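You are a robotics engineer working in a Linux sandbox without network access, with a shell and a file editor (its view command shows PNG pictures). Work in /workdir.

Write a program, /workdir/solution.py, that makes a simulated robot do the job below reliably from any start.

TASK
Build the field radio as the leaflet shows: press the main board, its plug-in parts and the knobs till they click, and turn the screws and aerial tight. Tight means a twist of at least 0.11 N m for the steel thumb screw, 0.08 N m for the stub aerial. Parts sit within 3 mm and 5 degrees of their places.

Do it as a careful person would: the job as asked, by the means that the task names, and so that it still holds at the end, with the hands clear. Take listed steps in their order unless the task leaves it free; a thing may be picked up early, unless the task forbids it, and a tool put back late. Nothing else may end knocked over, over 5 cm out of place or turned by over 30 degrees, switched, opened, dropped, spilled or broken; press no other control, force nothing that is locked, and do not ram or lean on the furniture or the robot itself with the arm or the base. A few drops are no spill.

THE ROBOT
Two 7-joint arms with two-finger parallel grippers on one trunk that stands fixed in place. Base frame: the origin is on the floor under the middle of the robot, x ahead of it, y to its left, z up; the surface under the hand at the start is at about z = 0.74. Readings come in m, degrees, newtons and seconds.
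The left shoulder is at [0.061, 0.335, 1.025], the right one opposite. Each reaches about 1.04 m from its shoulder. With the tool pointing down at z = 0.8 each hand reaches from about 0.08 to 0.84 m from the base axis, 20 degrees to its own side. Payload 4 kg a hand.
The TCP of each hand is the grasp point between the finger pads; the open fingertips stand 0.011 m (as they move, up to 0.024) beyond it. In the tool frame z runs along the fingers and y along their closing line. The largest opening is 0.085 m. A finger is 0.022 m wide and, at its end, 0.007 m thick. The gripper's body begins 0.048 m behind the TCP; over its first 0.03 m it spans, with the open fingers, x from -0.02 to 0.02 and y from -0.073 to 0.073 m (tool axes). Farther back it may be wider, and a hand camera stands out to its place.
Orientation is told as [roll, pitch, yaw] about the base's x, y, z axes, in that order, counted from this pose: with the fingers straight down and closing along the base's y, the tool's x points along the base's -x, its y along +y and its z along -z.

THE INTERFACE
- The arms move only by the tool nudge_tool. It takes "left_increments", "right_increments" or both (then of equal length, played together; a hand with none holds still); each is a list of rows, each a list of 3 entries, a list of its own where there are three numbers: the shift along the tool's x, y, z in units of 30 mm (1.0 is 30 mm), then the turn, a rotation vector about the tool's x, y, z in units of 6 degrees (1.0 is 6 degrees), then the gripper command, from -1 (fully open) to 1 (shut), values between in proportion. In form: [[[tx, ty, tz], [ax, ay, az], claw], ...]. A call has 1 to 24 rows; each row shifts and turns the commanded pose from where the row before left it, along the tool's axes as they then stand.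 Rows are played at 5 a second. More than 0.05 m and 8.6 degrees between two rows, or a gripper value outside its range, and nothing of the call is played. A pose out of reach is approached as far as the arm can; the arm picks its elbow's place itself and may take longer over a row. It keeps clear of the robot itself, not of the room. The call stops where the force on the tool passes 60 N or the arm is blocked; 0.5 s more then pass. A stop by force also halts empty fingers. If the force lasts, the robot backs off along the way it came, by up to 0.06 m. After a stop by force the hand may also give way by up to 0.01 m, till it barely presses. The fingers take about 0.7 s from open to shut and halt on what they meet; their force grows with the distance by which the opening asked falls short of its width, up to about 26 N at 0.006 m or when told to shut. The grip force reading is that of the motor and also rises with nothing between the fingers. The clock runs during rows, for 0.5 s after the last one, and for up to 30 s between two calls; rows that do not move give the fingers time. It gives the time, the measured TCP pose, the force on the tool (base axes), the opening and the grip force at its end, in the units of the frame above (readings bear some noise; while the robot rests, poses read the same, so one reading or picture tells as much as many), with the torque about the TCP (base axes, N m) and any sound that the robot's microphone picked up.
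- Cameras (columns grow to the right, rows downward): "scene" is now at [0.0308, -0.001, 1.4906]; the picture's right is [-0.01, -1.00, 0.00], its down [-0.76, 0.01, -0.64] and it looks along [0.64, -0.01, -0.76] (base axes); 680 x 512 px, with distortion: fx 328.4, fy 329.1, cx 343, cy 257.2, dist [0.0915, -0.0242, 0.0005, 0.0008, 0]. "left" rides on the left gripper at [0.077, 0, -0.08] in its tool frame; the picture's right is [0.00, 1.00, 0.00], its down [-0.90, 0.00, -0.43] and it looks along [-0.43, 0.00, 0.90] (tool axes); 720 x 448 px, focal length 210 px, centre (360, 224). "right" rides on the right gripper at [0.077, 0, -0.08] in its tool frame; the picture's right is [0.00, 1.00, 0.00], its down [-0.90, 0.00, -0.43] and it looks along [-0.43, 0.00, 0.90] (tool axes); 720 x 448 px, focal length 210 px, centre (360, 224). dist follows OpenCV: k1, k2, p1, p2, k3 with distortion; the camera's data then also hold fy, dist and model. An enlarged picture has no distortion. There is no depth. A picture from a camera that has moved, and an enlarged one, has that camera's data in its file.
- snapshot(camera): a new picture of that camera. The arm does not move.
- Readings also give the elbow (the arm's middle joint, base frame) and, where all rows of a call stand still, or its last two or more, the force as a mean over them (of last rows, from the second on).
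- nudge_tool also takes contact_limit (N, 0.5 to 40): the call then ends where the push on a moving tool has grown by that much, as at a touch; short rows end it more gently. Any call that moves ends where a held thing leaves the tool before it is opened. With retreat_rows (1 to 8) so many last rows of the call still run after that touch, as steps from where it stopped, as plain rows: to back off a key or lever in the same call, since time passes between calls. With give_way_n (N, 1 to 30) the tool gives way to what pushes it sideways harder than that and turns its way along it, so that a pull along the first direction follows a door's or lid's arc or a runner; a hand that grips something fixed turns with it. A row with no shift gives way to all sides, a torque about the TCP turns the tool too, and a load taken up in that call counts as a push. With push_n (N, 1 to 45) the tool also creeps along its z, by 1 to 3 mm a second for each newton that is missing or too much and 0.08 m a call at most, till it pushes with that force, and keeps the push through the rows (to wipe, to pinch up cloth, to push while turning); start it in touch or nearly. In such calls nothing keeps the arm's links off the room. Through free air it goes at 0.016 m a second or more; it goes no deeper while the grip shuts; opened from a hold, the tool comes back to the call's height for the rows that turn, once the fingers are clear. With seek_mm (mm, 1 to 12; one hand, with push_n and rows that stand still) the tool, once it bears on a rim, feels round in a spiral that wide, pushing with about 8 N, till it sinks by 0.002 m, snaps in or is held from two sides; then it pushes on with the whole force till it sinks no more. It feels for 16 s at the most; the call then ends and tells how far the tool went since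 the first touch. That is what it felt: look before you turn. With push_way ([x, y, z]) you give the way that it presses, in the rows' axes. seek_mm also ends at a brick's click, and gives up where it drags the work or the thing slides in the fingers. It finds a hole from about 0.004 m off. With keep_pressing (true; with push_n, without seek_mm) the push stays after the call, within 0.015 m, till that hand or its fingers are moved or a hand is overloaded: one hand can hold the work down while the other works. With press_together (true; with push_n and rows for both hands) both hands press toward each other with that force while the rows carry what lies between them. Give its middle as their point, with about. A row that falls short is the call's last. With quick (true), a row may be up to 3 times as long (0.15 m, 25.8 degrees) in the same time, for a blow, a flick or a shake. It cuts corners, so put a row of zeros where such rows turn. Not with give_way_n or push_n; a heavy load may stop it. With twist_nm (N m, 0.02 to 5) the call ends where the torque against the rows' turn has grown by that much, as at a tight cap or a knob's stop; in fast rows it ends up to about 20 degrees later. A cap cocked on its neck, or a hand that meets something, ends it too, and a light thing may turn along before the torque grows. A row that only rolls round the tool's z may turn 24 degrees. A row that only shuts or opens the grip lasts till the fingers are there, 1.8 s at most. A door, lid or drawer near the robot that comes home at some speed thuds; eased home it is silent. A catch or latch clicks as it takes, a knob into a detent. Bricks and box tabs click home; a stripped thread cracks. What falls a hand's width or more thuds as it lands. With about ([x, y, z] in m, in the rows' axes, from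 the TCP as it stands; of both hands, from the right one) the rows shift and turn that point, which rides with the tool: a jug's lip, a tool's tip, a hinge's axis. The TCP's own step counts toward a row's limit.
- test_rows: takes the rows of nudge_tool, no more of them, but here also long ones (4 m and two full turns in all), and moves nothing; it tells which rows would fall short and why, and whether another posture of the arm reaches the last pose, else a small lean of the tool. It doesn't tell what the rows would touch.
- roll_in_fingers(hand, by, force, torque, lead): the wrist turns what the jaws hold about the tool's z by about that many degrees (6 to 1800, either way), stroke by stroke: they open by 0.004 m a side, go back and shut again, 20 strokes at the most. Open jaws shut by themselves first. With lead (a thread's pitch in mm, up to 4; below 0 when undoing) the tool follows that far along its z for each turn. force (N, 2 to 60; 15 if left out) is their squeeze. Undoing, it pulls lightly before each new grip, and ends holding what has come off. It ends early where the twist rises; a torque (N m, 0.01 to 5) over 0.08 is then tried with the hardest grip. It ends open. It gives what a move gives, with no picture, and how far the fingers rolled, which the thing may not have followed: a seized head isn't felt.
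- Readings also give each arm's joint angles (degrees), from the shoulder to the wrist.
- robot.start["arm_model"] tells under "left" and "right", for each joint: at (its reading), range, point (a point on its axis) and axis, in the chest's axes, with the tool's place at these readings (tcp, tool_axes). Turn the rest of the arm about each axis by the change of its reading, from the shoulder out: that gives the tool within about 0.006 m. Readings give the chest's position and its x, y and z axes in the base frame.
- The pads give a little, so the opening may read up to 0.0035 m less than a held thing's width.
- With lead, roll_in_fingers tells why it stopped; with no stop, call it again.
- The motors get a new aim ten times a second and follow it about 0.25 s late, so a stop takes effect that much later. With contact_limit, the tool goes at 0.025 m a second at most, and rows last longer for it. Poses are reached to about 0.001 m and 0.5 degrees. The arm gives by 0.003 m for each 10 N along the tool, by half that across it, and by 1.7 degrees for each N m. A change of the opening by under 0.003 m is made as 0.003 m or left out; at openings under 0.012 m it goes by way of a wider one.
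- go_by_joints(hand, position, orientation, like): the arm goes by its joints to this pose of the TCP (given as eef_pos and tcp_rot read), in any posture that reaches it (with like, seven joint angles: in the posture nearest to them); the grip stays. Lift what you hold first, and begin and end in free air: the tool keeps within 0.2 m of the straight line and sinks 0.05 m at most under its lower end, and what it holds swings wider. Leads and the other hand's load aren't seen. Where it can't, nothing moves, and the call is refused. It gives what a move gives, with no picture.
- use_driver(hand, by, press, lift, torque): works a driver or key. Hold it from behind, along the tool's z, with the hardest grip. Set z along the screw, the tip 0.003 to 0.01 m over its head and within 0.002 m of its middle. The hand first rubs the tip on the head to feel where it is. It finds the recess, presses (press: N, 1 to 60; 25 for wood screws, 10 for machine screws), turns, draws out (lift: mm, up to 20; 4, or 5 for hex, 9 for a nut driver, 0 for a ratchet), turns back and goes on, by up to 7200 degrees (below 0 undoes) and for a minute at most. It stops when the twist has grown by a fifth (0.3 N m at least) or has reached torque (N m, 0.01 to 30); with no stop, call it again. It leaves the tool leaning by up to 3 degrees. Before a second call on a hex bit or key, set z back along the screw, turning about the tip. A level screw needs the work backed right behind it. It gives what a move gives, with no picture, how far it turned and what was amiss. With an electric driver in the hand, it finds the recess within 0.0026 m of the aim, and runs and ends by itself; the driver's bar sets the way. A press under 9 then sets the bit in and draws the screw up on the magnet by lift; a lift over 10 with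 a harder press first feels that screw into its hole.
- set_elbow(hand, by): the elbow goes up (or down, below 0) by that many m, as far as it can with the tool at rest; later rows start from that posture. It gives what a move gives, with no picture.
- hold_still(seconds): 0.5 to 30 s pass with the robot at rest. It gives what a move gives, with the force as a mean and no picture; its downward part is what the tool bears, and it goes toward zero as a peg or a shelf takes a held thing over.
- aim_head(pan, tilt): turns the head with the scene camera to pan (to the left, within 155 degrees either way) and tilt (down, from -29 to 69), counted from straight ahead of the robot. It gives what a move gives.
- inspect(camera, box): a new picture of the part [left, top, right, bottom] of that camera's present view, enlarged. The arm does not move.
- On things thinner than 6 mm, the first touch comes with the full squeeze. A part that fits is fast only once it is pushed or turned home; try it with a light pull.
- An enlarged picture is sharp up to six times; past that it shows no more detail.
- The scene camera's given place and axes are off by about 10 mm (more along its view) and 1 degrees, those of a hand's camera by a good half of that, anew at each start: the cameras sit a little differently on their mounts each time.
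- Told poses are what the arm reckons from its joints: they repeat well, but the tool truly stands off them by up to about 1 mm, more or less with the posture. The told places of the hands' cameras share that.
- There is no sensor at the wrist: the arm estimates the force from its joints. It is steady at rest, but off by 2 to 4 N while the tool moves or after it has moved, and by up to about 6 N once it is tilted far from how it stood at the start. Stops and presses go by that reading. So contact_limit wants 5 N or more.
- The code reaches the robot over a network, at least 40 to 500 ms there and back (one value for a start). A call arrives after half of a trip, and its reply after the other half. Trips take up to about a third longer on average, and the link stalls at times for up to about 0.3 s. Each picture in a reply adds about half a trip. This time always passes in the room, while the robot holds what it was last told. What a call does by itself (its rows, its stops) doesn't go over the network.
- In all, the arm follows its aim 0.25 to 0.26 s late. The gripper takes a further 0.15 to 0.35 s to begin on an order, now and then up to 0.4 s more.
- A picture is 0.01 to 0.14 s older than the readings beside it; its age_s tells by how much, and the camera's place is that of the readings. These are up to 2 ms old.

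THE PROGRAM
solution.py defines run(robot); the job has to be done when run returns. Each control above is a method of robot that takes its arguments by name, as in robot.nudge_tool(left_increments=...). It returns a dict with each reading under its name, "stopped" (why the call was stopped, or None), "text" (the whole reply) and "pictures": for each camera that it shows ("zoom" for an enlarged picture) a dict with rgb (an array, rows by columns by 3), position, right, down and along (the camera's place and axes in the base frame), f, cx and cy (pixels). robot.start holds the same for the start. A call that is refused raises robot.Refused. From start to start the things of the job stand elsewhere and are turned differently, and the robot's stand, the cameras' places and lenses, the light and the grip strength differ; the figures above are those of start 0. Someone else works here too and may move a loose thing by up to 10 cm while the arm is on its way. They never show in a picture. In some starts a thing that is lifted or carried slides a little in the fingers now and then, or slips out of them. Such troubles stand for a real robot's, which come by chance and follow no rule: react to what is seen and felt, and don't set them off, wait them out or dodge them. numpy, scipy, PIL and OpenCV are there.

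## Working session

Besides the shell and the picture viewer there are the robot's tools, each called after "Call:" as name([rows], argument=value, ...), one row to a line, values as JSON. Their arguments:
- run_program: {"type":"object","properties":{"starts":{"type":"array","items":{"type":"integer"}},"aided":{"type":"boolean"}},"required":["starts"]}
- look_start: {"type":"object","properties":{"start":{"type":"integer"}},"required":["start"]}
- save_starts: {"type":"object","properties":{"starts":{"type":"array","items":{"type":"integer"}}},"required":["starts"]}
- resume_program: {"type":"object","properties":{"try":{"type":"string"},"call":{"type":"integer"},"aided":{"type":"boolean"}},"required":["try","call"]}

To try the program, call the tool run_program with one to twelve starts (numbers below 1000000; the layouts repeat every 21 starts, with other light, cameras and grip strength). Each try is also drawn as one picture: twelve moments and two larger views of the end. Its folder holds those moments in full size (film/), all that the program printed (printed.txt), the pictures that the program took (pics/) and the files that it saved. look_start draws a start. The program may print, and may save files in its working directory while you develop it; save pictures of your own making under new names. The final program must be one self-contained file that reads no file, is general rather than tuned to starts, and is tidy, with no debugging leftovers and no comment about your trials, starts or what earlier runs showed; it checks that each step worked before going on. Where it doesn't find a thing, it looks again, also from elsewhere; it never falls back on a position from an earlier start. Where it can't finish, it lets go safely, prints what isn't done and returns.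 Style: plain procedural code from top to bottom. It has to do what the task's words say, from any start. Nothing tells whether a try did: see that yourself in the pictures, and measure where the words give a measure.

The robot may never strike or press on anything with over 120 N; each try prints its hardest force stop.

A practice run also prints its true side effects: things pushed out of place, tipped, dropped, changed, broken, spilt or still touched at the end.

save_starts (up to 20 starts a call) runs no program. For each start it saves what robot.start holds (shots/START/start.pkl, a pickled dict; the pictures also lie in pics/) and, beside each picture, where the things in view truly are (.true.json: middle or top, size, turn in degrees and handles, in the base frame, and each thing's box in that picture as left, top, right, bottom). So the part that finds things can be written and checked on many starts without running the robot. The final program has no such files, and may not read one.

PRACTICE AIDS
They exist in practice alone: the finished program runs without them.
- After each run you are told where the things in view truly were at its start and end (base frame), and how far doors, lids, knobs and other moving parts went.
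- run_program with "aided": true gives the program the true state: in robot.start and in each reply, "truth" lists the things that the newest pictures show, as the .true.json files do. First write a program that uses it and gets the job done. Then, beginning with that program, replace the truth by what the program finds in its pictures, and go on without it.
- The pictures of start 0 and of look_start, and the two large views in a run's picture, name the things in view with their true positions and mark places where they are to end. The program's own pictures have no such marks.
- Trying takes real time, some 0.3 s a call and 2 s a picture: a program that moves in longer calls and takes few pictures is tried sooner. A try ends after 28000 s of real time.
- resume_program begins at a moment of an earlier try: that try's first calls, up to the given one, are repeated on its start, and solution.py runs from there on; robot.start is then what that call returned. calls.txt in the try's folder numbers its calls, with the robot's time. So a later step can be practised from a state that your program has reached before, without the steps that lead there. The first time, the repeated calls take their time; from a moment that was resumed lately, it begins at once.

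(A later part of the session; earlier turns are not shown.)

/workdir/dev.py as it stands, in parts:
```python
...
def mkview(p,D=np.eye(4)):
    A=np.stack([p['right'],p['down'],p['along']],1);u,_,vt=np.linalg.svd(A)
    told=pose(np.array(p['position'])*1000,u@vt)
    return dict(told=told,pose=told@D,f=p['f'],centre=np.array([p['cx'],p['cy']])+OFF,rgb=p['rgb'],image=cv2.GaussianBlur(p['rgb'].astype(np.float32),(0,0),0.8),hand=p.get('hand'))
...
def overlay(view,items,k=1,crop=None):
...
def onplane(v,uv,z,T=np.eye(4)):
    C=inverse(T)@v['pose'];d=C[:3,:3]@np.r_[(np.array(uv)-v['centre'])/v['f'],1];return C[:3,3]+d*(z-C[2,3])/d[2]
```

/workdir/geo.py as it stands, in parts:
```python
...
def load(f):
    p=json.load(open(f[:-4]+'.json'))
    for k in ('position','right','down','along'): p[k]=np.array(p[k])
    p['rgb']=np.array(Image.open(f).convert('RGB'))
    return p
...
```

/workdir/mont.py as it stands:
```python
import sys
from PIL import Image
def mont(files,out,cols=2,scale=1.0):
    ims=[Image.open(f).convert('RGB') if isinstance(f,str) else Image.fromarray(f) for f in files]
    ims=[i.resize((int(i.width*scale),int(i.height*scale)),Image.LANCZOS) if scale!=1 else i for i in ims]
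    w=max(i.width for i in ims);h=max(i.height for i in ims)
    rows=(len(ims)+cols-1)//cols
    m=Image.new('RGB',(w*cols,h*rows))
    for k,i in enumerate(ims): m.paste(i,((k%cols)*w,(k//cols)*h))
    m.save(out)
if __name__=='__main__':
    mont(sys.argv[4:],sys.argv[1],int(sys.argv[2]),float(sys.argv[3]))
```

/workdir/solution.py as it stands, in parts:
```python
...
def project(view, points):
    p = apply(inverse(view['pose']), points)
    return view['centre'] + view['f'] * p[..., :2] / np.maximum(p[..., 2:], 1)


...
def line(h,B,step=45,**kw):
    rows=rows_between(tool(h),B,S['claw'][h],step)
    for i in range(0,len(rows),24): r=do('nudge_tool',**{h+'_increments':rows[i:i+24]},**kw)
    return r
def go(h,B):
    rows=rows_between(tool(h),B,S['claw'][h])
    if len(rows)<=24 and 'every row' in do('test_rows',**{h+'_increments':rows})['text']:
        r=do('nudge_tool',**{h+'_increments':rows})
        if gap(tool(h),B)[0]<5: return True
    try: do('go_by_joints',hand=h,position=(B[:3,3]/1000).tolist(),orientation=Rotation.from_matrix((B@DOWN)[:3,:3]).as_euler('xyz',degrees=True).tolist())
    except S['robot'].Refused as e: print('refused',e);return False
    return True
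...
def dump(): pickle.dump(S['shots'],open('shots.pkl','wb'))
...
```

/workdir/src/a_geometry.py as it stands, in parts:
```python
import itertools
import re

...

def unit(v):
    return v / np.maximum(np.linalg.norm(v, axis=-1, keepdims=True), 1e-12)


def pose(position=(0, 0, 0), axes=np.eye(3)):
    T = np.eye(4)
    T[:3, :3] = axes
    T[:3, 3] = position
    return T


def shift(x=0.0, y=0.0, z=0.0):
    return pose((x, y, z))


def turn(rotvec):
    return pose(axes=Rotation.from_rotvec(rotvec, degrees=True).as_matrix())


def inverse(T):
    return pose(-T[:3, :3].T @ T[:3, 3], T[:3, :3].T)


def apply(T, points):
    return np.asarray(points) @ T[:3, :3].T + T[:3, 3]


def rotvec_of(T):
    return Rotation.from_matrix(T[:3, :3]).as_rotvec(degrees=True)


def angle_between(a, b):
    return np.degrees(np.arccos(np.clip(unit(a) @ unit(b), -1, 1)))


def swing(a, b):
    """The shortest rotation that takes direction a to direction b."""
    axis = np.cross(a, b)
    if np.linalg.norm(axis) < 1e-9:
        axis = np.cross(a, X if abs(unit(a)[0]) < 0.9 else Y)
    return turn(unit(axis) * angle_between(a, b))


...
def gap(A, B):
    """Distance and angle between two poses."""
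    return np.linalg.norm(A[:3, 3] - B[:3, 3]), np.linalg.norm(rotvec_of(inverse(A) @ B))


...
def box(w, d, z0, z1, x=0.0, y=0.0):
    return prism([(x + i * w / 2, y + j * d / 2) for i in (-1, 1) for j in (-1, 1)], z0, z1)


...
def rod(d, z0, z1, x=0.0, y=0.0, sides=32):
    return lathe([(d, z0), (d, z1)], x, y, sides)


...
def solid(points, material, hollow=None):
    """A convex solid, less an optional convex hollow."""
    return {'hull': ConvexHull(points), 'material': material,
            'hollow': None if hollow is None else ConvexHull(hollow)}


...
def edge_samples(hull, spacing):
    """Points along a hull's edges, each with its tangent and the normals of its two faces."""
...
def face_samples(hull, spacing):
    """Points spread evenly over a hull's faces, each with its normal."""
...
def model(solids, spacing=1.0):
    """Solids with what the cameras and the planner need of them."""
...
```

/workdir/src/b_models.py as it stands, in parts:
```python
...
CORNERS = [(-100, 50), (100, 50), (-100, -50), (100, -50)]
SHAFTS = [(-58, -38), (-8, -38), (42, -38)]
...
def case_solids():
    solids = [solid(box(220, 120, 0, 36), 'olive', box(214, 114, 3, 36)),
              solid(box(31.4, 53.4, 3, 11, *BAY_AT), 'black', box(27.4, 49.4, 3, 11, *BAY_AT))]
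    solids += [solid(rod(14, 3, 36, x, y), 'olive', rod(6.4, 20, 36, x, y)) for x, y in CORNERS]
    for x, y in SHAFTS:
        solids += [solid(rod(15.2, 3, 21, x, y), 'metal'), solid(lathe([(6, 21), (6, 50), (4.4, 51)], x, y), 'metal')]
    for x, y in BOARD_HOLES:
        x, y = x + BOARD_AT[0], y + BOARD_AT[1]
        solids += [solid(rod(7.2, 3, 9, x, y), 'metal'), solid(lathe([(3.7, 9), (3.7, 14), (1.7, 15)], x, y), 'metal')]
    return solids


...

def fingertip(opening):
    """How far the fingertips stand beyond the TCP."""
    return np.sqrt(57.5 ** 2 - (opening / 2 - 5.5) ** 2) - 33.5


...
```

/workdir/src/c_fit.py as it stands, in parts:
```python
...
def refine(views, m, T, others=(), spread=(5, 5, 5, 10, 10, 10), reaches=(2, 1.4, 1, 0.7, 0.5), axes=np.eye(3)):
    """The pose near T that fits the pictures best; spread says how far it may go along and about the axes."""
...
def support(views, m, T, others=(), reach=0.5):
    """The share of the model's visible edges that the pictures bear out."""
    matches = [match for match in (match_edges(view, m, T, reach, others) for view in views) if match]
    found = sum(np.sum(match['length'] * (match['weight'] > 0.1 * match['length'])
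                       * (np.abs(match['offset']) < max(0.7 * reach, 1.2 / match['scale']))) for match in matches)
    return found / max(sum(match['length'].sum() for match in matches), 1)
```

```bash
cd /workdir; python3 - <<'E'
import pickle,numpy as np
s=pickle.load(open('shots/0/start.pkl','rb'))
for h in('right',):
    a=s['arm_model'][h]
    for k in a: print(k,a[k])
print({k:(v if k!='rgb' else v.shape) for k,v in s['pictures']['left'].items()})
for n in range(0,20,3):
    s=pickle.load(open(f'shots/{n}/start.pkl','rb'));print(n,s['chest position'],s['left_eef_pos'],s['left_tcp_rot'],s['left_joint angles'],s['right_eef_pos'],s['right_joint angles'],s['head pan, tilt'])
E
sed -n 42,73p base.py
python3 - <<'E'
import json,glob,numpy as np
rows={}
for n in range(20):
    seen={}
    for f in glob.glob(f'/workdir/shots/{n}/**/*.true.json',recursive=True):
        t=json.load(open(f));t=t if isinstance(t,list) else t.get('things',t)
        for x in t: seen[(x['name'],tuple(x['centre']))]=x
    dy=[x['centre'][1] for x in seen.values() if 'lid' in x['name']][0]-.3
    print(n,f'dy={dy*1000:.0f}',' '.join(f"{x['name'].split()[-1 if 'module' not in x['name'] else 1][:4]}({x['centre'][0]*1000:.0f},{(x['centre'][1])*1000:.0f},{x['centre'][2]*1000-700:.0f}|{x['tilt']})" for x in seen.values() if not any(k in x['name'] for k in('lid','board','aerial')) and x['size'][0]<.05 and (x['centre'][0]>.79 or x['tilt'] not in ((90,) if 'screw' in x['name'] or 'crystal' in x['name'] else (0,)))))
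E
```

```text
at [-41.03, 38.82, -83.99, 91.65, 38.76, 84.89, 134.63]
range [[-175.0, 175.0], [-126.0, 126.0], [-175.0, 175.0], [2.0, 145.0], [-175.0, 175.0], [-117.0, 117.0], [-175.0, 175.0]]
point [[0.06, -0.33, -0.1284], [0.0565, -0.3341, 0.0], [0.1518, -0.4254, 0.1639], [0.248, -0.5083, 0.3318], [0.3907, -0.3569, 0.3174], [0.4648, -0.2818, 0.3081], [0.4648, -0.2815, 0.1406]]
axis [[0.0, 0.0, 1.0], [0.6564, 0.7544, 0.0], [-0.473, 0.4115, -0.7791], [-0.5157, 0.5876, 0.6235], [-0.7005, -0.7082, 0.088], [-0.711, 0.7032, -0.0002], [-0.0008, -0.0006, 1.0]]
slides [False, False, False, False, False, False, False]
tcp [0.4649, -0.2815, -0.0014]
tool_axes [[-1.0, 0.0009, -0.0008], [0.0009, 1.0, 0.0006], [0.0008, 0.0006, -1.0]]
{'position': array([0.3676, 0.119 , 1.1534]), 'right': array([1.e-04, 1.e+00, 1.e-03]), 'down': array([ 9.033e-01, -6.000e-04,  4.290e-01]), 'along': array([ 4.290e-01,  9.000e-04, -9.033e-01]), 'f': 210.0, 'cx': 360.0, 'cy': 224.0, 'age_s': 0.056, 'rgb': (448, 720, 3)}
0 [-0.0, -0.0, 1.0249] [0.4443, 0.1181, 1.0733] [0.0, 0.1, 0.0] [13.2, 19.3, -22.4, 79.6, 7.3, 82.6, 144.6] [0.4649, -0.2815, 1.0234] [-41.0, 38.8, -84.0, 91.6, 38.8, 84.9, 134.6] [-0.6, 49.9]
3 [0.0001, 0.0001, 1.0249] [0.4284, 0.1663, 1.0758] [0.0, 0.0, -0.1] [-4.6, 16.4, -38.3, 85.4, 10.2, 81.7, 146.1] [0.4997, -0.299, 0.9959] [-31.4, 30.4, -55.5, 89.4, 25.8, 73.7, 152.2] [2.1, 49.9]
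6 [0.0, -0.0002, 1.0247] [0.4093, 0.2087, 1.0979] [0.0, 0.0, -0.1] [-35.6, 26.6, -84.0, 86.8, 26.4, 90.2, 132.4] [0.4984, -0.218, 1.0531] [-22.2, 32.0, -63.0, 79.3, 28.3, 85.4, 140.7] [16.9, 46.0]
9 [0.0, 0.0, 1.0248] [0.535, 0.0946, 0.9966] [0.0, 0.0, 0.0] [11.0, 35.2, -28.2, 70.7, 16.2, 77.9, 141.9] [0.4679, -0.2758, 1.0759] [-38.5, 31.8, -77.9, 83.4, 31.0, 89.2, 142.3] [-5.4, 37.9]
12 [-0.0, -0.0, 1.0249] [0.4448, 0.1162, 1.0634] [-0.1, 0.0, -0.1] [1.1, 23.0, -42.0, 80.5, 15.3, 82.2, 137.2] [0.4592, -0.29, 1.0638] [-43.0, 34.1, -83.3, 87.0, 33.8, 88.6, 140.3] [9.0, 56.4]
15 [-0.0001, 0.0001, 1.0248] [0.4409, 0.1305, 1.0696] [-0.1, 0.0, -0.1] [-2.1, 21.7, -43.7, 81.5, 14.9, 82.6, 138.6] [0.4388, -0.3203, 1.0787] [-51.5, 33.5, -89.4, 88.4, 33.4, 90.9, 142.9] [-1.8, 49.5]
18 [-0.0001, 0.0001, 1.0249] [0.4129, 0.2024, 1.0762] [0.0, 0.0, -0.1] [0.7, 10.3, -23.0, 90.4, 4.1, 80.1, 156.0] [0.5268, -0.1312, 1.0212] [1.2, 33.5, -39.4, 72.6, 20.7, 80.9, 141.1] [11.3, 49.1]
def rodr(a,t):
    K=np.array([[0,-a[2],a[1]],[a[2],0,-a[0]],[-a[1],a[0],0]])
    return np.eye(3)+np.sin(t)*K+(1-np.cos(t))*K@K
def fk(h,q):
    m=S['arm'][h]
    R=np.eye(3);t=np.array([0,0,1.0249]);P=[];A=[]
    for i in range(7):
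        a=np.array(m['axis'][i]);a=a/np.linalg.norm(a);p=np.array(m['point'][i])
        P.append(R@p+t);A.append(R@a)
        Q=rodr(a,np.radians(q[i]-m['at'][i]))
        t=t+R@(p-Q@p);R=R@Q
    return R@np.array(m['tcp'])+t,R@np.array(m['tool_axes']).T,np.array(P),np.array(A)
def ik(h,p,R,q0,it=80):
    q=np.array(q0,float);lim=np.array(S['arm'][h]['range'])
    for _ in range(it):
        c,Rc,P,A=fk(h,q)
        e=np.r_[p-c,0.3*Rot.from_matrix(R@Rc.T).as_rotvec()]
        if np.linalg.norm(e)<2e-4: return q
        J=np.vstack([np.cross(A,c-P).T,0.3*A.T])
        d=J.T@np.linalg.solve(J@J.T+1e-4*np.eye(6),e)
        d=np.degrees(d);d*=min(1,15/np.abs(d).max())
        q=np.clip(q+d,lim[:,0]+4,lim[:,1]-4)
    return None
def best_ik(h,p,R):
    out=[]
    q0=np.array(S['r'][h+'_joint angles'])
    for s in (q0,[-20,45,-40,70,20,70,0],[-20,45,-40,70,20,70,120],[-20,45,-40,70,20,70,-120],[10,45,30,70,-20,70,0],[10,45,30,70,-20,70,120],[10,45,30,70,-20,70,-120],[0,60,0,70,0,-30,0],[0,60,0,70,0,-30,120],[0,60,0,70,0,-30,-120]):
        q=ik(h,p,R,s)
        if q is not None:
            P=fk(h,q)[2]
            if P[3][2]>1.0: out.append((np.abs(q-q0).max()+0.2*np.abs(q-q0).sum(),q))
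    return min(out,key=lambda x:x[0])[1] if out else None
0 dy=0 disp(690,-422,51|13) buzz(884,-241,49|180) shie(799,126,62|0) knob(494,-248,51|90) knob(823,-376,61|0)
1 dy=0 proc(811,-93,60|0) disp(841,-329,61|0) shie(506,-314,59|26) scre(567,-165,67|0) scre(587,-280,64|103)
2 dy=100 tune(896,-112,48|180) knob(488,29,51|90)
3 dy=100 scre(801,-84,65|105) scre(846,-235,62|90)
4 dy=50 batt(509,320,59|24) proc(869,-279,50|22) buzz(604,-417,49|180) scre(493,-45,48|65) scre(846,-333,62|90) knob(835,-133,61|0)
5 dy=100 tune(806,51,60|0) proc(804,151,60|0) crys(501,-186,49|56) shie(835,-261,62|0) scre(716,-319,53|104)
6 dy=150 tune(799,22,60|0) disp(717,-277,50|27) buzz(807,-115,61|0) shie(503,186,58|23)
7 dy=50 proc(741,-189,63|18) buzz(801,-228,61|0) shie(812,1,62|0) scre(507,-10,48|64) knob(495,-181,51|90) knob(817,-355,61|0)
8 dy=50 proc(768,-268,61|23) crys(825,28,58|90) buzz(834,-16,61|0) shie(779,-368,60|30) scre(721,-221,64|103)
9 dy=0 proc(848,-334,60|0) crys(891,-406,46|90) scre(738,-294,64|103)
10 dy=200 disp(784,55,61|33) shie(711,-217,60|26) scre(827,-192,62|90)
11 dy=200 batt(490,169,53|90) proc(788,-145,62|26) disp(825,107,61|0) knob(483,-231,49|180)
12 dy=50 tune(835,-331,60|0) proc(846,-193,60|0) knob(490,-176,51|88) knob(815,19,61|0)
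13 dy=50 tune(802,129,60|0) disp(801,6,61|0) scre(816,-249,62|90)
14 dy=100 proc(820,-114,62|14) disp(747,-134,62|39) buzz(839,-61,61|0) scre(548,-147,65|104) scre(802,-264,62|90)
15 dy=0 proc(836,-245,60|0) disp(603,-428,49|32) shie(800,-118,62|0) knob(497,-342,51|90)
16 dy=100 tune(799,46,60|0) proc(842,-155,60|0) disp(699,-188,61|32) knob(503,-35,51|90)
17 dy=100 batt(503,32,57|20) tune(707,-147,61|29) disp(798,-272,61|0) buzz(850,-183,61|0)
18 dy=200 proc(824,247,60|0) disp(841,-171,61|0) scre(493,-77,52|180) knob(484,39,49|180)
19 dy=100 proc(848,-265,60|0) crys(854,-127,58|90) knob(834,49,61|0)
```

```bash
cd /workdir; df -h . | tail -1; python3 - <<'E'
from dev import *
import json
# rectified top textures of the modules from the in-hand and close-up pictures
for run in ('007_start2','007_start18'):
    s=pickle.load(open(f'runs/{run}/shots.pkl','rb'));print([(i,p['tag']) for i,p in enumerate(s)][:70])
s=pickle.load(open('runs/008_start0/shots.pkl','rb'));Ds=pickle.load(open('Ds.pkl','rb'));D,(T,)=Ds['right']
V=[mkview(s[i],D) for i in (3,7,11)]
for n,o in dict(a={0:(250,32),1:(250,36)},b={0:(455,33)},c={0:(455,80)},d={0:(305,32)}).items(): print(n,[onplane(V[k],uv,12,T) for k,uv in o.items()])
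print([onplane(V[2],uv,12,T) for uv in ((446,335),(446,160),(268,335),(425,160),(268,310))])
E
```

```text
/dev/vda        252G  1.9G   80G   3% /
[(0, 'orange battery'), (1, 'orange battery'), (2, 'orange battery'), (3, 'blue processor module'), (4, 'blue processor module'), (5, 'blue processor module'), (6, 'blue processor module'), (7, 'purple display module'), (8, 'purple display module'), (9, 'purple display module'), (10, 'silver crystal'), (11, 'silver crystal'), (12, 'silver crystal'), (13, 'silver crystal'), (14, 'black buzzer'), (15, 'black buzzer'), (16, 'black buzzer'), (17, 'black buzzer'), (18, 'tin shield'), (19, 'tin shield'), (20, 'tin shield'), (21, 'tin shield'), (22, 'steel thumb screw'), (23, 'steel thumb screw'), (24, 'steel thumb screw'), (25, 'steel thumb screw'), (26, 'black radio knob'), (27, 'black radio knob'), (28, 'black radio knob'), (29, 'black radio knob'), (30, 'black radio knob'), (31, 'black radio knob')]
[(0, 'red tuner module'), (1, 'red tuner module'), (2, 'red tuner module'), (3, 'purple display module'), (4, 'purple display module'), (5, 'black buzzer'), (6, 'black buzzer'), (7, 'black buzzer'), (8, 'black buzzer'), (9, 'tin shield'), (10, 'tin shield'), (11, 'tin shield'), (12, 'tin shield'), (13, 'steel thumb screw'), (14, 'steel thumb screw'), (15, 'steel thumb screw'), (16, 'steel thumb screw'), (17, 'steel thumb screw'), (18, 'steel thumb screw'), (19, 'steel thumb screw'), (20, 'black radio knob'), (21, 'black radio knob'), (22, 'black radio knob'), (23, 'black radio knob'), (24, 'black radio knob')]
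a [array([117.27, -71.15,  12.  ]), array([121.2 , -39.51,  12.  ])]
b [array([ 87.86, -71.2 ,  12.  ])]
c [array([ 88.02, -64.55,  12.  ])]
d [array([109.36, -71.2 ,  12.  ])]
[array([118.02, -68.1 ,  12.  ]), array([117.65, -39.51,  12.  ]), array([ 88.94, -68.39,  12.  ]), array([114.22, -39.55,  12.  ]), array([ 88.9, -64.3,  12. ])]
```

```bash
cd /workdir; python3 - <<'E'
s=open('src/b_models.py').read()
a=s.index('\n\ndef fingertip')
s=s[:a]+'''

# ---------------------------------------------------------------- the gripper (tool frame)

def fingertip(opening):
    """How far the fingertips stand beyond the TCP."""
    return np.sqrt(57.5 ** 2 - (opening / 2 - 5.5) ** 2) - 33.5


def slab(half_width, outline, side=1):
    """A plate of the finger linkage, from its (y, z) outline."""
    return np.array([(x, side * y, z) for x in (-half_width, half_width) for y, z in outline])


def pad_solids(opening):
    tip = fingertip(opening)
    outline = [(side * x, tip - z) for side in (-1, 1) for x, z in ((11, 37.5), (11, 5), (10.3, 2.5), (8.5, 0.7), (6, 0))]
    return [solid(np.array([(x, side * (opening / 2 + y), z) for x, z in outline for y in layer]), material)
            for side in (-1, 1) for layer, material in (((0, 1.5), 'black'), ((1.5, 7), 'grey'))]


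def finger_solids(opening):
    y, z = opening / 2, fingertip(opening)
    crank = np.radians(45.6 * (1 - opening / 85) - 7)
    cy, cz = 30.6 + 31.7 * np.cos(crank), -83.5 + 31.7 * np.sin(crank)
    back = [(y + 7, z - 5), (y + 11, z - 5), (y + 13.5, z - 10), (y + 14, z - 38), (y + 7, z - 38)]
    knuckle = [(y + 1, z - 46), (y + 3, z - 39), (y + 13, z - 38), (y + 15, z - 45), (20, -82), (6, -78)]
    link = [(y + 12, z - 34), (y + 28, z - 44), (y + 33, z - 51), (cy + 7, cz), (cy, cz - 7), (25, -90)]
    return [solid(slab(half, outline, side), 'black') for side in (-1, 1)
            for half, outline in ((7.5, back), (19.5, knuckle), (16, link))]


def body_solids():
    return [solid(box(60, 50, -80, -62), 'black'), solid(rod(78, -150, -72, sides=16), 'black'),
            solid(rod(94, -355, -145, sides=16), 'white'), solid(box(36, 36, -116, -78, 84), 'black'),
            solid(box(50, 14, -125, -95, 55), 'black'), solid(box(36, 36, -150, -105, -52), 'black')]
'''
s=s.replace("""    for x, y in SHAFTS:
        solids += [solid(rod(15.2""","""    for x, y in np.sign(CORNERS):
        solids += [solid(box(8, 30, 0, 13, 114.3 * x, 53.3 * y), 'wood'), solid(box(22, 8, 0, 13, 99 * x, 64.3 * y), 'wood')]
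    for x, y in SHAFTS:
        solids += [solid(rod(15.2""")
open('src/b_models.py','w').write(s)
E
python3 - <<'E'
from dev import *
s=pickle.load(open('runs/008_start1/shots.pkl','rb'));out=[]
for p in [s[i] for i in (5,6,7,9)]+[s[14],s[11]]:
    h='left' if p['hand']=='right' else 'right';w=p['width'][h];v=mkview(p)
    m=model(pad_solids(w)+finger_solids(w)+body_solids(),3);P=model(pad_solids(w))
    T=p['tools'][h]
    c=[refine([v],P,shift(*(v['pose'][:3,:2]@[a,b]))@T,spread=(5,5,5,.3,.3,.3),reaches=(3,2,1.4,1)) for a in (-8,-4,0,4,8) for b in (-8,-4,0,4,8)]
    T=max(c,key=lambda T:support([v],P,T))
    v['rgb']=(255*(v['rgb']/255)**.6).astype(np.uint8)
    out.append(overlay(v,[(m,T)]))
mont(out,'v/a.png',2)
E
```

```text
(no output)
```

View /workdir/v/a.png

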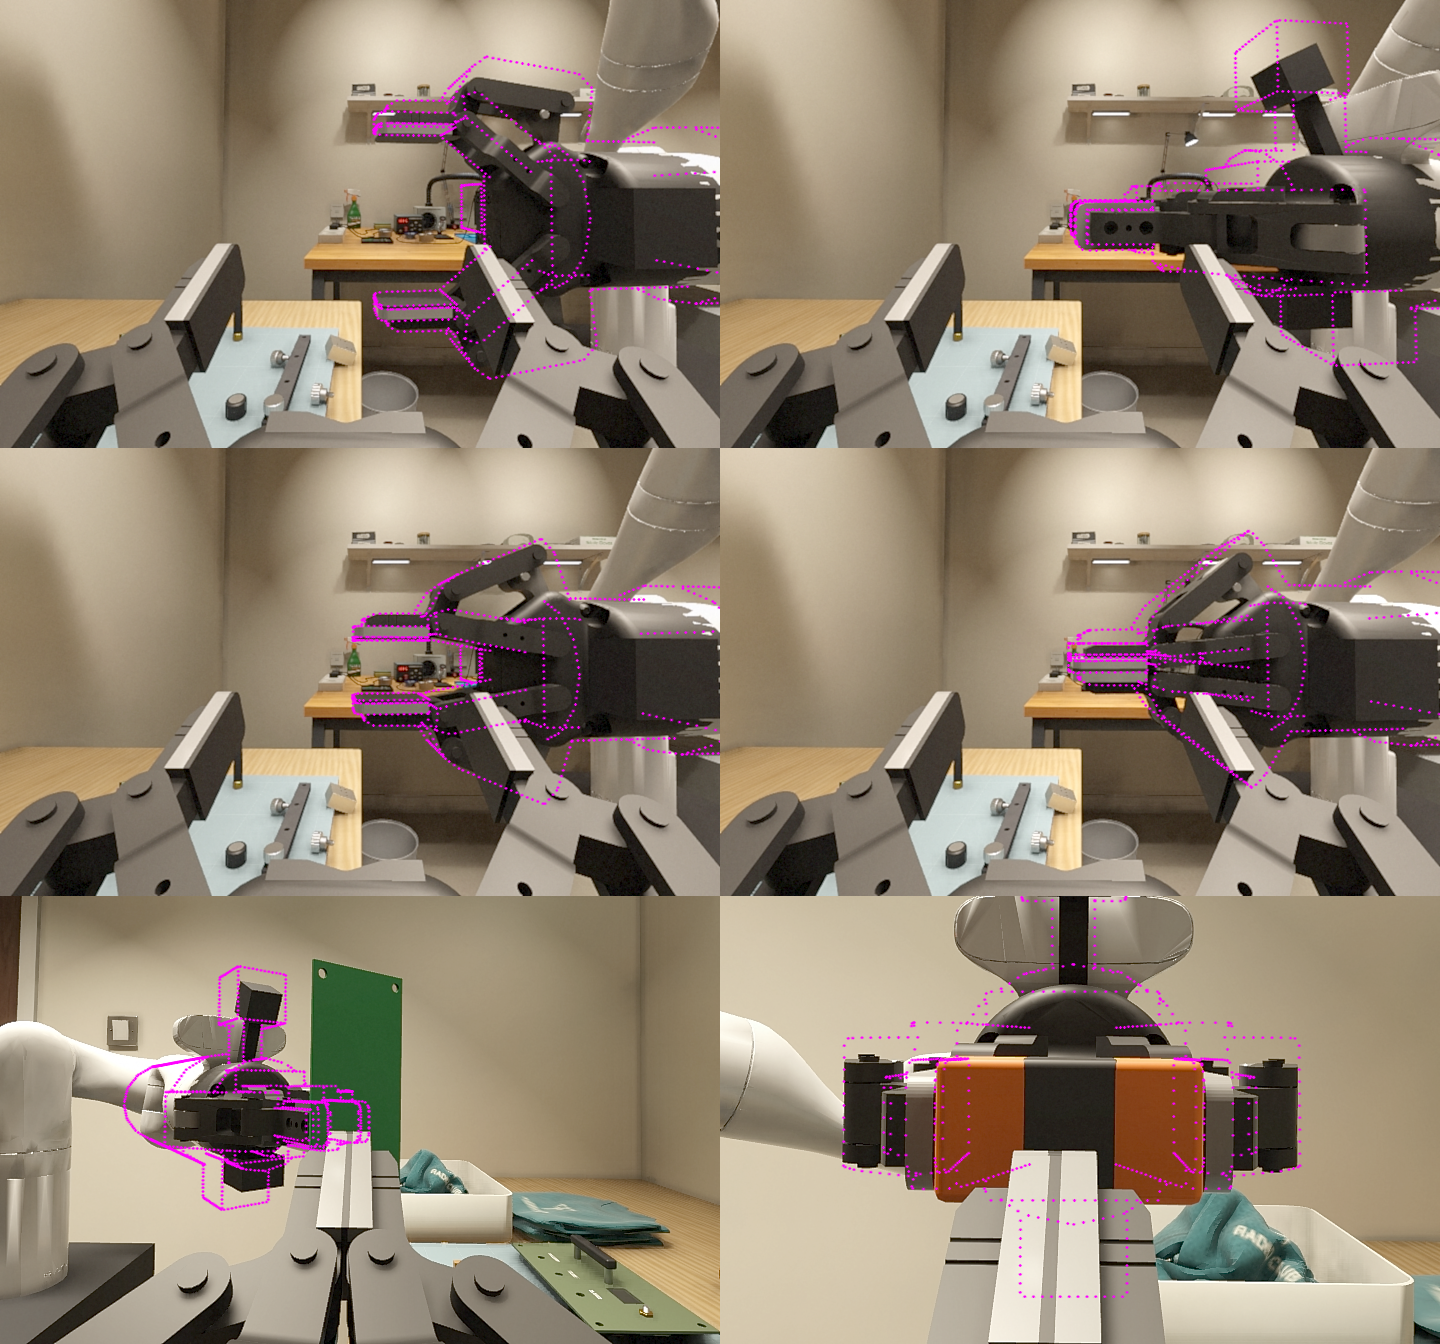

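```bash
cd /workdir; python3 - <<'E'
s=open('src/b_models.py').read()
a=s.index('def body_solids')
s=s[:a]+'''def body_solids():
    return [solid(box(60, 50, -80, -62), 'black'), solid(rod(78, -150, -72, sides=16), 'black'),
            solid(rod(94, -355, -145, sides=16), 'white'), solid(box(34, 30, -114, -78, 84), 'black'),
            solid(box(50, 14, -125, -95, 55), 'black'), solid(box(30, 36, -132, -90, -47), 'black'),
            solid(box(50, 94, -205, -140, 62), 'white')]


@functools.cache
def gripper_points(opening):
    """Points on the fingers' ends (closely set) and on the rest of the hand, for collision checks."""
    def skin(solids, spacing):
        return np.vstack([s['hull'].points for s in solids] + [edge_samples(s['hull'], spacing)[:, 0] for s in solids]
                         + [face_samples(s['hull'], 1.5 * spacing)[:, 0] for s in solids])

    def thinned(points, cell):
        return points[np.unique(np.round(points / cell), axis=0, return_index=True)[1]]

    fingers = finger_solids(opening)
    near = thinned(skin(pad_solids(opening) + fingers[::3], 2.5), 1.5)
    far = thinned(skin(fingers[1::3] + fingers[2::3], 7), 6)
    return near[near[:, 2] > fingertip(opening) - 30], np.vstack([far, thinned(skin(body_solids(), 14), 10)])
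'''
open('src/b_models.py','w').write(s)
s=open('src/a_geometry.py').read()
s=s.replace("import itertools\n","import functools\nimport itertools\n")
s=s.replace('''def pose(position=(0, 0, 0), axes=np.eye(3)):
    T = np.eye(4)
    T[:3, :3] = axes
    T[:3, 3] = position
    return T
''','''def pose(position=(0, 0, 0), axes=np.eye(3)):
    """A pose, or a stack of them."""
    T = np.zeros(np.broadcast_shapes(np.shape(position)[:-1], np.shape(axes)[:-2]) + (4, 4))
    T[..., :3, :3] = axes
    T[..., :3, 3] = position
    T[..., 3, 3] = 1
    return T
''')
s=s.replace('''    return pose(-T[:3, :3].T @ T[:3, 3], T[:3, :3].T)
''','''    back = np.swapaxes(T[..., :3, :3], -1, -2)
    return pose(-(back @ T[..., :3, 3:])[..., 0], back)
''')
s=s.replace('''    return np.asarray(points) @ T[:3, :3].T + T[:3, 3]
''','''    points = np.asarray(points, float)
    return points @ np.swapaxes(T[..., :3, :3], -1, -2) + (T[..., None, :3, 3] if T.ndim > 2 and points.ndim > 1 else T[..., :3, 3])
''')
s=s.replace("Rotation.from_matrix(T[:3, :3]).as_rotvec","Rotation.from_matrix(T[..., :3, :3]).as_rotvec")
s=s.replace("np.clip(unit(a) @ unit(b), -1, 1)","np.clip(np.sum(unit(a) * unit(b), -1), -1, 1)")
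s=s.replace('''    axis = np.cross(a, b)
    if np.linalg.norm(axis) < 1e-9:
        axis = np.cross(a, X if abs(unit(a)[0]) < 0.9 else Y)
    return turn(unit(axis) * angle_between(a, b))
''','''    axis = np.cross(a, b) + 1e-9 * np.cross(a, (0.8, 0.6, 0.1))
    return turn(unit(axis) * np.asarray(angle_between(a, b))[..., None])
''')
s=s.replace('''    return np.linalg.norm(A[:3, 3] - B[:3, 3]), np.linalg.norm(rotvec_of(inverse(A) @ B))
''','''    return np.linalg.norm(A[..., :3, 3] - B[..., :3, 3], axis=-1), np.linalg.norm(rotvec_of(inverse(A) @ B), axis=-1)


def spin(degrees):
    return turn(np.multiply.outer(degrees, Z))


def wrapped(degrees):
    return (degrees + 180) % 360 - 180
''')
s=s.replace("def unit(v):\n    return v /","def unit(v):\n    return np.asarray(v) /")
open('src/a_geometry.py','w').write(s)
E
cat > src/e_robot.py <<'E'


# ---------------------------------------------------------------- the arms

HANDS = ('left', 'right')
DOWN = turn((0, 180, 0))
SHOULDER = {'left': np.array([60, 330, 1025]), 'right': np.array([60, -330, 1025])}
UPPER_ARM, FOREARM, WRIST = 420.8, 314.3, 309.5
REACH = 730
ROLL_AT_REST = {'left': 180, 'right': 90}
PARKED = {'left': shift(330, 520, 1050) @ spin(120) @ DOWN, 'right': shift(330, -520, 1050) @ spin(60) @ DOWN}


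class Trouble(Exception):
    """A step did not work out; it may be tried again."""


def call(job, name, **arguments):
    try:
        reply = getattr(job['robot'], name)(**arguments)
    except job['robot'].Refused as refusal:
        raise Trouble(f'{name} was refused: {refusal}') from None
    if 'left_eef_pos' in reply:
        job['now'] = reply
    return reply


def tool_of(job, hand):
    now = job['now']
    axes = Rotation.from_euler('xyz', now[f'{hand}_tcp_rot'], degrees=True).as_matrix()
    return pose(1000 * np.array(now[f'{hand}_eef_pos']), axes) @ DOWN


def opening_of(job, hand):
    return 1000 * job['now'][f'{hand}_gripper_width']


def force_of(job, hand):
    return np.array(job['now'][f'{hand}_contact_force'])


def lean_of(T):
    """How far the tool is tilted from pointing down."""
    return angle_between(T[..., :3, 2], -Z)


def arm_of(hand, T):
    """From the shoulder to the middle of the wrist."""
    return T[..., :3, 3] - WRIST * T[..., :3, 2] - SHOULDER[hand]


def roll_of(hand, T):
    """About what the last joint reads at a tool pose."""
    ahead = arm_of(hand, T) * (1, 1, 0)
    return wrapped(ROLL_AT_REST[hand] + np.degrees(np.arctan2(np.sum(ahead * T[..., :3, 1], -1), -np.sum(ahead * T[..., :3, 0], -1))))


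def in_reach(hand, T, spare=0.0):
    arm = arm_of(hand, T)
    length = np.linalg.norm(arm, axis=-1)
    slope = np.degrees(np.arccos(np.clip((length ** 2 + FOREARM ** 2 - UPPER_ARM ** 2) / (2 * length * FOREARM), -1, 1)))
    bend = angle_between(arm, T[..., :3, 2]) - 0.6 * slope
    return ((length < REACH - spare) & (length > 320) & (arm[..., 0] > 150) & (bend < 110)
            & (np.abs(roll_of(hand, T)) < 155))


def drawn_in(hand, path):
    """A path moved toward the shoulder where it is out of reach."""
    arm = arm_of(hand, path)
    excess = np.linalg.norm(arm[:, :2], axis=1) - np.sqrt(REACH ** 2 - arm[:, 2] ** 2)
    return pose(-unit(arm * (1, 1, 0)) * excess.clip(0)[:, None]) @ path


def straight(A, B, step=48.0, angle=8.4):
    """Evenly spaced poses from A (left out) to B."""
    distance, turned = gap(A, B)
    count = max(1, int(np.ceil(max(distance / step, turned / angle))))
    s = np.arange(1, count + 1)[:, None] / count
    return pose(A[:3, 3] + s * (B[:3, 3] - A[:3, 3]), (A @ turn(s * rotvec_of(inverse(A) @ B)))[:, :3, :3])


def rows_of(job, hand, path):
    poses = np.concatenate([[tool_of(job, hand)], path])
    steps = inverse(poses[:-1]) @ poses[1:]
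    return [[(move / 30).tolist(), (rotvec / 6).tolist(), job['claw'][hand]]
            for move, rotvec in zip(steps[:, :3, 3], rotvec_of(steps))]


def play(job, hand, path, **options):
    rows = rows_of(job, hand, path)
    for i in range(0, len(rows), 24):
        reply = call(job, 'nudge_tool', **{f'{hand}_increments': rows[i:i + 24]}, **options)
        if reply['stopped']:
            break
    return reply


def move(job, hand, B, step=48.0, **options):
    return play(job, hand, straight(tool_of(job, hand), B, step), **options)


def stay(job, hand, rows=1, **options):
    return play(job, hand, [tool_of(job, hand)] * rows, **options)


def set_claw(job, hand, opening):
    job['claw'][hand] = float(np.clip(1 - opening / 42.5, -1, 1))


def grip(job, hand, opening):
    set_claw(job, hand, opening)
    return stay(job, hand)


def feasible(job, hand, path):
    picks = np.unique(np.linspace(0, len(path) - 1, 24).round().astype(int))
    return 'every row' in call(job, 'test_rows', **{f'{hand}_increments': rows_of(job, hand, path[picks])})['text']


def crossings(job, hand, A, B):
    """Ways from A to B that move the wrist in a line, one for each sense of turning; the likelier comes first."""
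    tilts = [rotvec_of(swing(-Z, T[:3, 2])) for T in (A, B)]
    yaws = [rotvec_of(turn(-tilt) @ T @ DOWN)[2] for tilt, T in zip(tilts, (A, B))]
    short = wrapped(yaws[1] - yaws[0])
    ways = []
    for sweep in (short, short - np.copysign(360, short)):
        s = np.linspace(0, 1, 61)[:, None]
        axes = (turn(tilts[0] + s * (tilts[1] - tilts[0])) @ spin(yaws[0] + s[:, 0] * sweep) @ DOWN)[:, :3, :3]
        wrists = [apply(T, -WRIST * Z) for T in (A, B)]
        position = wrists[0] + s * (wrists[1] - wrists[0]) + WRIST * axes[:, :, 2]
        position[:, 2] = A[2, 3] + s[:, 0] * (B[2, 3] - A[2, 3])
        way = pose(position, axes)
        rolls = np.unwrap(roll_of(hand, way), period=360)
        ways.append((abs(rolls[-1] - rolls[0] + job['now'][f'{hand}_joint angles'][6]), way))
    return [way for _, way in sorted(ways, key=lambda item: item[0])]


def lifted_clear(job, hand, way):
    """A way raised so that the hand and its load pass over everything."""
    points = np.vstack([p[::3] for p in gripper_points(round(max(opening_of(job, hand), 42.5 * (1 - job['claw'][hand]))))])
    if job['held'][hand]:
        thing, held = job['held'][hand]
        points = np.vstack([points, apply(held, thing['model']['edges'][::5, 0])])
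    heights = way[:, 2, 3] + np.maximum(0, 15 - clearance(job['relief'][12], apply(way, points)))
    heights = np.minimum(np.maximum.accumulate(heights), np.maximum.accumulate(heights[::-1])[::-1])
    raised = way.copy()
    raised[:, 2, 3] = heights
    return np.concatenate([straight(way[0], raised[0], 4), raised[1:], straight(raised[-1], way[-1], 4)])


def paced(A, path):
    """As few poses of a path as the limits of a row allow."""
    poses = np.concatenate([[A], path])
    distance, angle = gap(poses[:-1], poses[1:])
    bends = angle_between(*(np.diff(poses[i:len(poses) - 1 + i, :3, 3], axis=0) + 1e-6 for i in (0, 1)))
    corners = np.r_[(bends > 35) & (np.minimum(distance[:-1], distance[1:]) > 1), True]
    kept, last = [], A
    for i, T in enumerate(path):
        if corners[i] or np.any(np.greater(gap(last, path[i + 1]), (48, 8.4))):
            kept.extend(straight(last, T))
            last = T
    return np.array(kept)


def travel(job, hand, B):
    """Takes the tool to a pose, over whatever lies between."""
    for _ in range(2):
        A = tool_of(job, hand)
        for way in crossings(job, hand, A, B):
            path = paced(A, drawn_in(hand, lifted_clear(job, hand, way)))
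            if feasible(job, hand, path):
                play(job, hand, path)
                break
        else:
            change_posture(job, hand, B)
        if np.all(np.less(gap(tool_of(job, hand), B), (15, 3))):
            return
    raise Trouble(f'the {hand} arm did not get where it should')


def change_posture(job, hand, B):
    """Goes by the joints, well above the bench, where rows alone cannot."""
    A, above = drawn_in(hand, np.array([shift(z=max(0, 960 - T[2, 3])) @ T for T in (tool_of(job, hand), B)]))
    move(job, hand, A)
    call(job, 'go_by_joints', hand=hand, position=(above[:3, 3] / 1000).tolist(),
         orientation=Rotation.from_matrix((above @ DOWN)[:3, :3]).as_euler('xyz', degrees=True).tolist())


def take_turn(job, hand):
    """Gets the other arm out of the way."""
    other = HANDS[1 - HANDS.index(hand)]
    if gap(tool_of(job, other), PARKED[other])[0] > 30:
        travel(job, other, PARKED[other])


# ---------------------------------------------------------------- the hand cameras

def camera_pose(picture):
    u, _, vt = np.linalg.svd(np.stack([picture['right'], picture['down'], picture['along']], 1))
    return pose(1000 * np.array(picture['position']), u @ vt)


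def wide_view(job, hand, T):
    """The geometry of the hand camera's whole picture with the tool at T."""
    lens = job['lens'][hand]
    return {'pose': T @ lens['told'] @ lens['error'], 'f': lens['f'], 'centre': lens['centre']}


def view_of(job, hand, picture):
    told = camera_pose(picture)
    return {'hand': hand, 'told': told, 'pose': told @ job['lens'][hand]['error'], 'f': picture['f'],
            'centre': np.array([picture['cx'], picture['cy']]) - 0.5, 'rgb': picture['rgb'],
            'image': cv2.GaussianBlur(picture['rgb'].astype(np.float32), (0, 0), 0.8),
            'tool': tool_of(job, hand), 'opening': opening_of(job, hand)}


def picture(job, hand, points):
    """A view enlarged as far as it can be with all these points in it."""
    size = job['lens'][hand]['size']
    uv = project(wide_view(job, hand, tool_of(job, hand)), points)
    half = size / 2 * np.clip((np.ptp(uv, axis=0) / size).max(), 1 / 6, 1)
    middle = np.clip((uv.min(0) + uv.max(0)) / 2, half, size - half)
    corners = [int(c) for c in np.r_[middle - half, middle + half].round()]
    return view_of(job, hand, call(job, 'inspect', camera=hand, box=corners)['pictures']['zoom'])


TILTS = [np.zeros(3)] + [tilt * apply(spin(way), X) for tilt in (15, 30, 45, 60) for way in range(0, 360, 45)]
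ATTITUDES = np.array([turn(tilt) @ spin(yaw) @ DOWN for tilt in TILTS for yaw in range(0, 360, 30)])


def look_pose(job, hand, eye, points):
    """The handiest tool pose that puts the camera at the eye and shows the points ahead of the fingers, and its cost."""
    lens = job['lens'][hand]
    T = pose(eye - apply(ATTITUDES, lens['told'][:3, 3])) @ ATTITUDES
    seen = apply(inverse(T @ lens['told']), points)
    slopes = seen[..., :2] / np.maximum(seen[..., 2:], 1)
    fit = (in_reach(hand, T, 3) & (np.abs(slopes[..., 0]).max(1) < 1.3)
           & (slopes[..., 1].min(1) > -1.0) & (slopes[..., 1].max(1) < 0.45))
    now = tool_of(job, hand)
    cost = (np.abs(roll_of(hand, T) - job['now'][f'{hand}_joint angles'][6]) / 90 + angle_between(T[:, :3, 2], now[:3, 2]) / 60
            + lean_of(T) / 60 + np.linalg.norm(slopes.mean(1), axis=1) * 2)
    hand_points = np.vstack([p[::3] for p in gripper_points(85)])
    for i in sorted(np.flatnonzero(fit), key=cost.__getitem__):
        if clearance(job['relief'][12], apply(T[i], hand_points)) > 15:
            return T[i], cost[i]
    return None, np.inf


def new_job(robot):
    job = {'robot': robot, 'now': robot.start, 'claw': dict.fromkeys(HANDS, -1.0), 'held': dict.fromkeys(HANDS),
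           'lens': {}, 'things': [], 'relief': {12: np.full(RELIEF_SIZE, 850, np.float32)}}
    for hand in HANDS:
        first = robot.start['pictures'][hand]
        job['lens'][hand] = {'told': inverse(tool_of(job, hand)) @ camera_pose(first), 'error': pose(), 'f': first['f'],
                             'centre': np.array([first['cx'], first['cy']]), 'size': np.array(first['rgb'].shape[1::-1])}
    return job


# ---------------------------------------------------------------- the relief: how high things stand, per square mm

RELIEF_ORIGIN = np.array([250, -800])
RELIEF_SIZE = (850, 1750)


def cells_of(points):
    cell = (points[..., :2] - RELIEF_ORIGIN + 0.5).astype(int)
    return cell[..., 0].clip(0, RELIEF_SIZE[0] - 1), cell[..., 1].clip(0, RELIEF_SIZE[1] - 1)


def clearance(relief, points):
    """How far the lowest of the points stays above the relief."""
    return (points[..., 2] - relief[cells_of(points)]).min(-1)
E
cat > e2.py <<'E'


import pickle
def pack(v,**k):
    d={a:b for a,b in v.items() if a not in('image','rgb','maps')};d['png']=cv2.imencode('.png',v['rgb'])[1];d.update(k);return d
def run(robot):
    job=new_job(robot);out=[];TR={}
    def tr(r):
        for t in r.get('truth',[]): TR[(t['name'],tuple(np.round(np.array(t['centre'][:2])*100/2)))]=t
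    tr(robot.start)
    for h in HANDS: out.append(pack(view_of(job,h,robot.start['pictures'][h]),tag='start'))
    cy=[t for t in TR.values() if 'lid' in t['name']][0]['centre'][1]*1000-280
    C=np.array([705,cy,752.])
    def log(h):
        T=tool_of(job,h);print(h,job['now']['time'],T[:3,3].round(),job['now'][h+'_tcp_rot'],job['now'][h+'_joint angles'],'model',roll_of(h,T).round(),np.linalg.norm(arm_of(h,T)).round(),job['now'][h+'_elbow'],job['now']['stopped'])
    for h,ys in (('left',(330,110)),('right',(-110,-330))):
        take_turn(job,h)
        for ex,y in ((-130,ys[0]),(-130,ys[1]),(90,ys[1]),(90,ys[0])):
            tiles=[box(160,270,0,0,x,y)+C for x in (-160,-10,140)]
            T,c=look_pose(job,h,C+(ex,y,285),np.vstack(tiles))
            if T is None: print('no pose',h,ex,y);continue
            travel(job,h,T);log(h)
            for t in tiles: out.append(pack(picture(job,h,t),tag='survey'))
        sg=1 if h=='left' else -1
        for eye in ((-110,20*sg,200),(20,130*sg,200),(70,0,210),(-30,-110*sg,200)):
            pts=box(130,230,0,40)+C
            T,c=look_pose(job,h,C+eye,pts)
            if T is None: print('no pose',h,eye);continue
            travel(job,h,T);log(h)
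            out.append(pack(picture(job,h,pts),tag='case'))
        out.append(pack(picture(job,h,apply(tool_of(job,h),box(30,110,-35,20))),tag='pads'))
        tr(robot.snapshot(camera=h))
    tr(robot.snapshot(camera='scene'))
    pickle.dump(dict(views=out,truth=list(TR.values()),lens=job['lens'],C=C),open('survey.pkl','wb'))
E
cat src/[a-e]_*.py e2.py > solution.py; python3 - <<'E'
import pickle,time
exec(open('/workdir/solution.py').read())
class R: start=pickle.load(open('/workdir/shots/0/start.pkl','rb'))
job=new_job(R)
print([len(p) for p in gripper_points(30)])
for h in HANDS:
    T=tool_of(job,h);print(roll_of(h,T),job['now'][h+'_joint angles'],in_reach(h,T))
    t=time.time();ws=crossings(job,h,T,PARKED[h]);p=paced(T,drawn_in(h,lifted_clear(job,h,ws[0])));print(len(p),time.time()-t,np.abs(np.array([r[1] for r in rows_of(job,h,p)])).max())
C=np.array([705,20,752.])
for h,ys in (('left',(330,110)),('right',(-110,-330))):
  for ex,y in ((-130,ys[0]),(-130,ys[1]),(90,ys[1]),(90,ys[0])):
    T,c=look_pose(job,h,C+(ex,y,285),np.vstack([box(160,270,0,0,x,y)+C for x in (-160,-10,140)]));print(c,None if T is None else (T[:3,3].round(),rotvec_of(T@DOWN).round()))
E
```

```text
[860, 1285]
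151.16198320142541 [13.2, 19.3, -22.4, 79.6, 7.3, 82.6, 144.6] True
15 0.020688295364379883 1.333333331828409
96.93049734007542 [-41.0, 38.8, -84.0, 91.6, 38.8, 84.9, 134.6] True
8 0.007988691329956055 1.3355555555555572
1.676308626031537 (array([592., 411., 946.]), array([-17.,  -0.,  89.]))
1.9638491189043252 (array([592., 191., 946.]), array([-17.,  -0.,  89.]))
inf None
inf None
2.338534820230202 (array([590., -28., 945.]), array([-17.,  -0.,  89.]))
2.563762888218454 (array([ 590., -248.,  945.]), array([-17.,  -0.,  89.]))
inf None
inf None
```

```bash
cd /workdir; python3 - <<'E'
s=open('src/e_robot.py').read()
a=s.index('def look_pose');b=s.index('def new_job')
s=s[:a]+'''def slopes_in_view(job, hand, T, points):
    seen = apply(inverse(T @ job['lens'][hand]['told']), points)
    return seen[..., :2] / np.maximum(seen[..., 2:], 1)


def ahead_of_fingers(slopes):
    return (np.abs(slopes[..., 0]).max(-1) < 1.3) & (slopes[..., 1].min(-1) > -1.0) & (slopes[..., 1].max(-1) < 0.45)


def look_pose(job, hand, eye, points):
    """The handiest tool pose that puts the camera at the eye and shows the points ahead of the fingers, and its cost."""
    now, camera = tool_of(job, hand), job['lens'][hand]['told'][:3, 3]
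    if np.linalg.norm(apply(now, camera) - eye) < 5 and ahead_of_fingers(slopes_in_view(job, hand, now, points)):
        return now, 0.0
    T = pose(eye - apply(ATTITUDES, camera)) @ ATTITUDES
    slopes = slopes_in_view(job, hand, T, points)
    cost = (np.abs(roll_of(hand, T) - job['now'][f'{hand}_joint angles'][6]) / 90 + angle_between(T[:, :3, 2], now[:3, 2]) / 60
            + lean_of(T) / 60 + np.linalg.norm(slopes.mean(1), axis=1) * 2)
    hand_points = np.vstack([p[::3] for p in gripper_points(85)])
    for i in sorted(np.flatnonzero(in_reach(hand, T, 3) & ahead_of_fingers(slopes)), key=cost.__getitem__):
        if clearance(job['relief'][12], apply(T[i], hand_points)) > 15:
            return T[i], cost[i]
    return None, np.inf


def look_from(job, hand, eye, points):
    """A view of the points from the eye, or None where the hand cannot get there."""
    T, cost = look_pose(job, hand, eye, points)
    if T is None:
        return None
    if cost:
        take_turn(job, hand)
        set_claw(job, hand, 85)
        travel(job, hand, T)
    return picture(job, hand, points)


'''+s[b:]
open('src/e_robot.py','w').write(s)
s=open('e2.py').read()
a=s.index("        take_turn(job,h)");b=s.index("        out.append(pack(picture(job,h,apply")
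s=s[:a]+'''        for ex,y,xs in ((-130,ys[0],(140,-10,-160)),(-130,ys[1],(140,-10,-160)),(70,ys[1],(-160,-10,140)),(70,ys[0],(140,-10,-160))):
            for x in xs:
                v=look_from(job,h,C+(ex,y,285),box(160,270,0,0,x,y)+C)
                if v is None: print('no pose',h,ex,y,x);continue
                log(h);out.append(pack(v,tag='survey'))
        sg=1 if h=='left' else -1
        for eye in ((-110,20*sg,210),(20,130*sg,210),(70,0,210),(-30,-110*sg,210)):
            v=look_from(job,h,C+eye,box(130,230,0,40)+C)
            if v is None: print('no pose',h,eye);continue
            log(h);out.append(pack(v,tag='case'))
'''+s[b:]
s=s.replace("T=tool_of(job,h);print(","T=tool_of(job,h);LOG.append(' '.join(str(x) for x in (").replace("job['now']['stopped'])","job['now']['stopped'])))").replace("job=new_job(robot);","job=new_job(robot);LOG=[];").replace("    pickle.dump(","    open('log.txt','w').write('\\n'.join(LOG))\n    pickle.dump(")
open('e2.py','w').write(s)
E
cat src/[a-e]_*.py e2.py > solution.py
```

```text
(no output)
```

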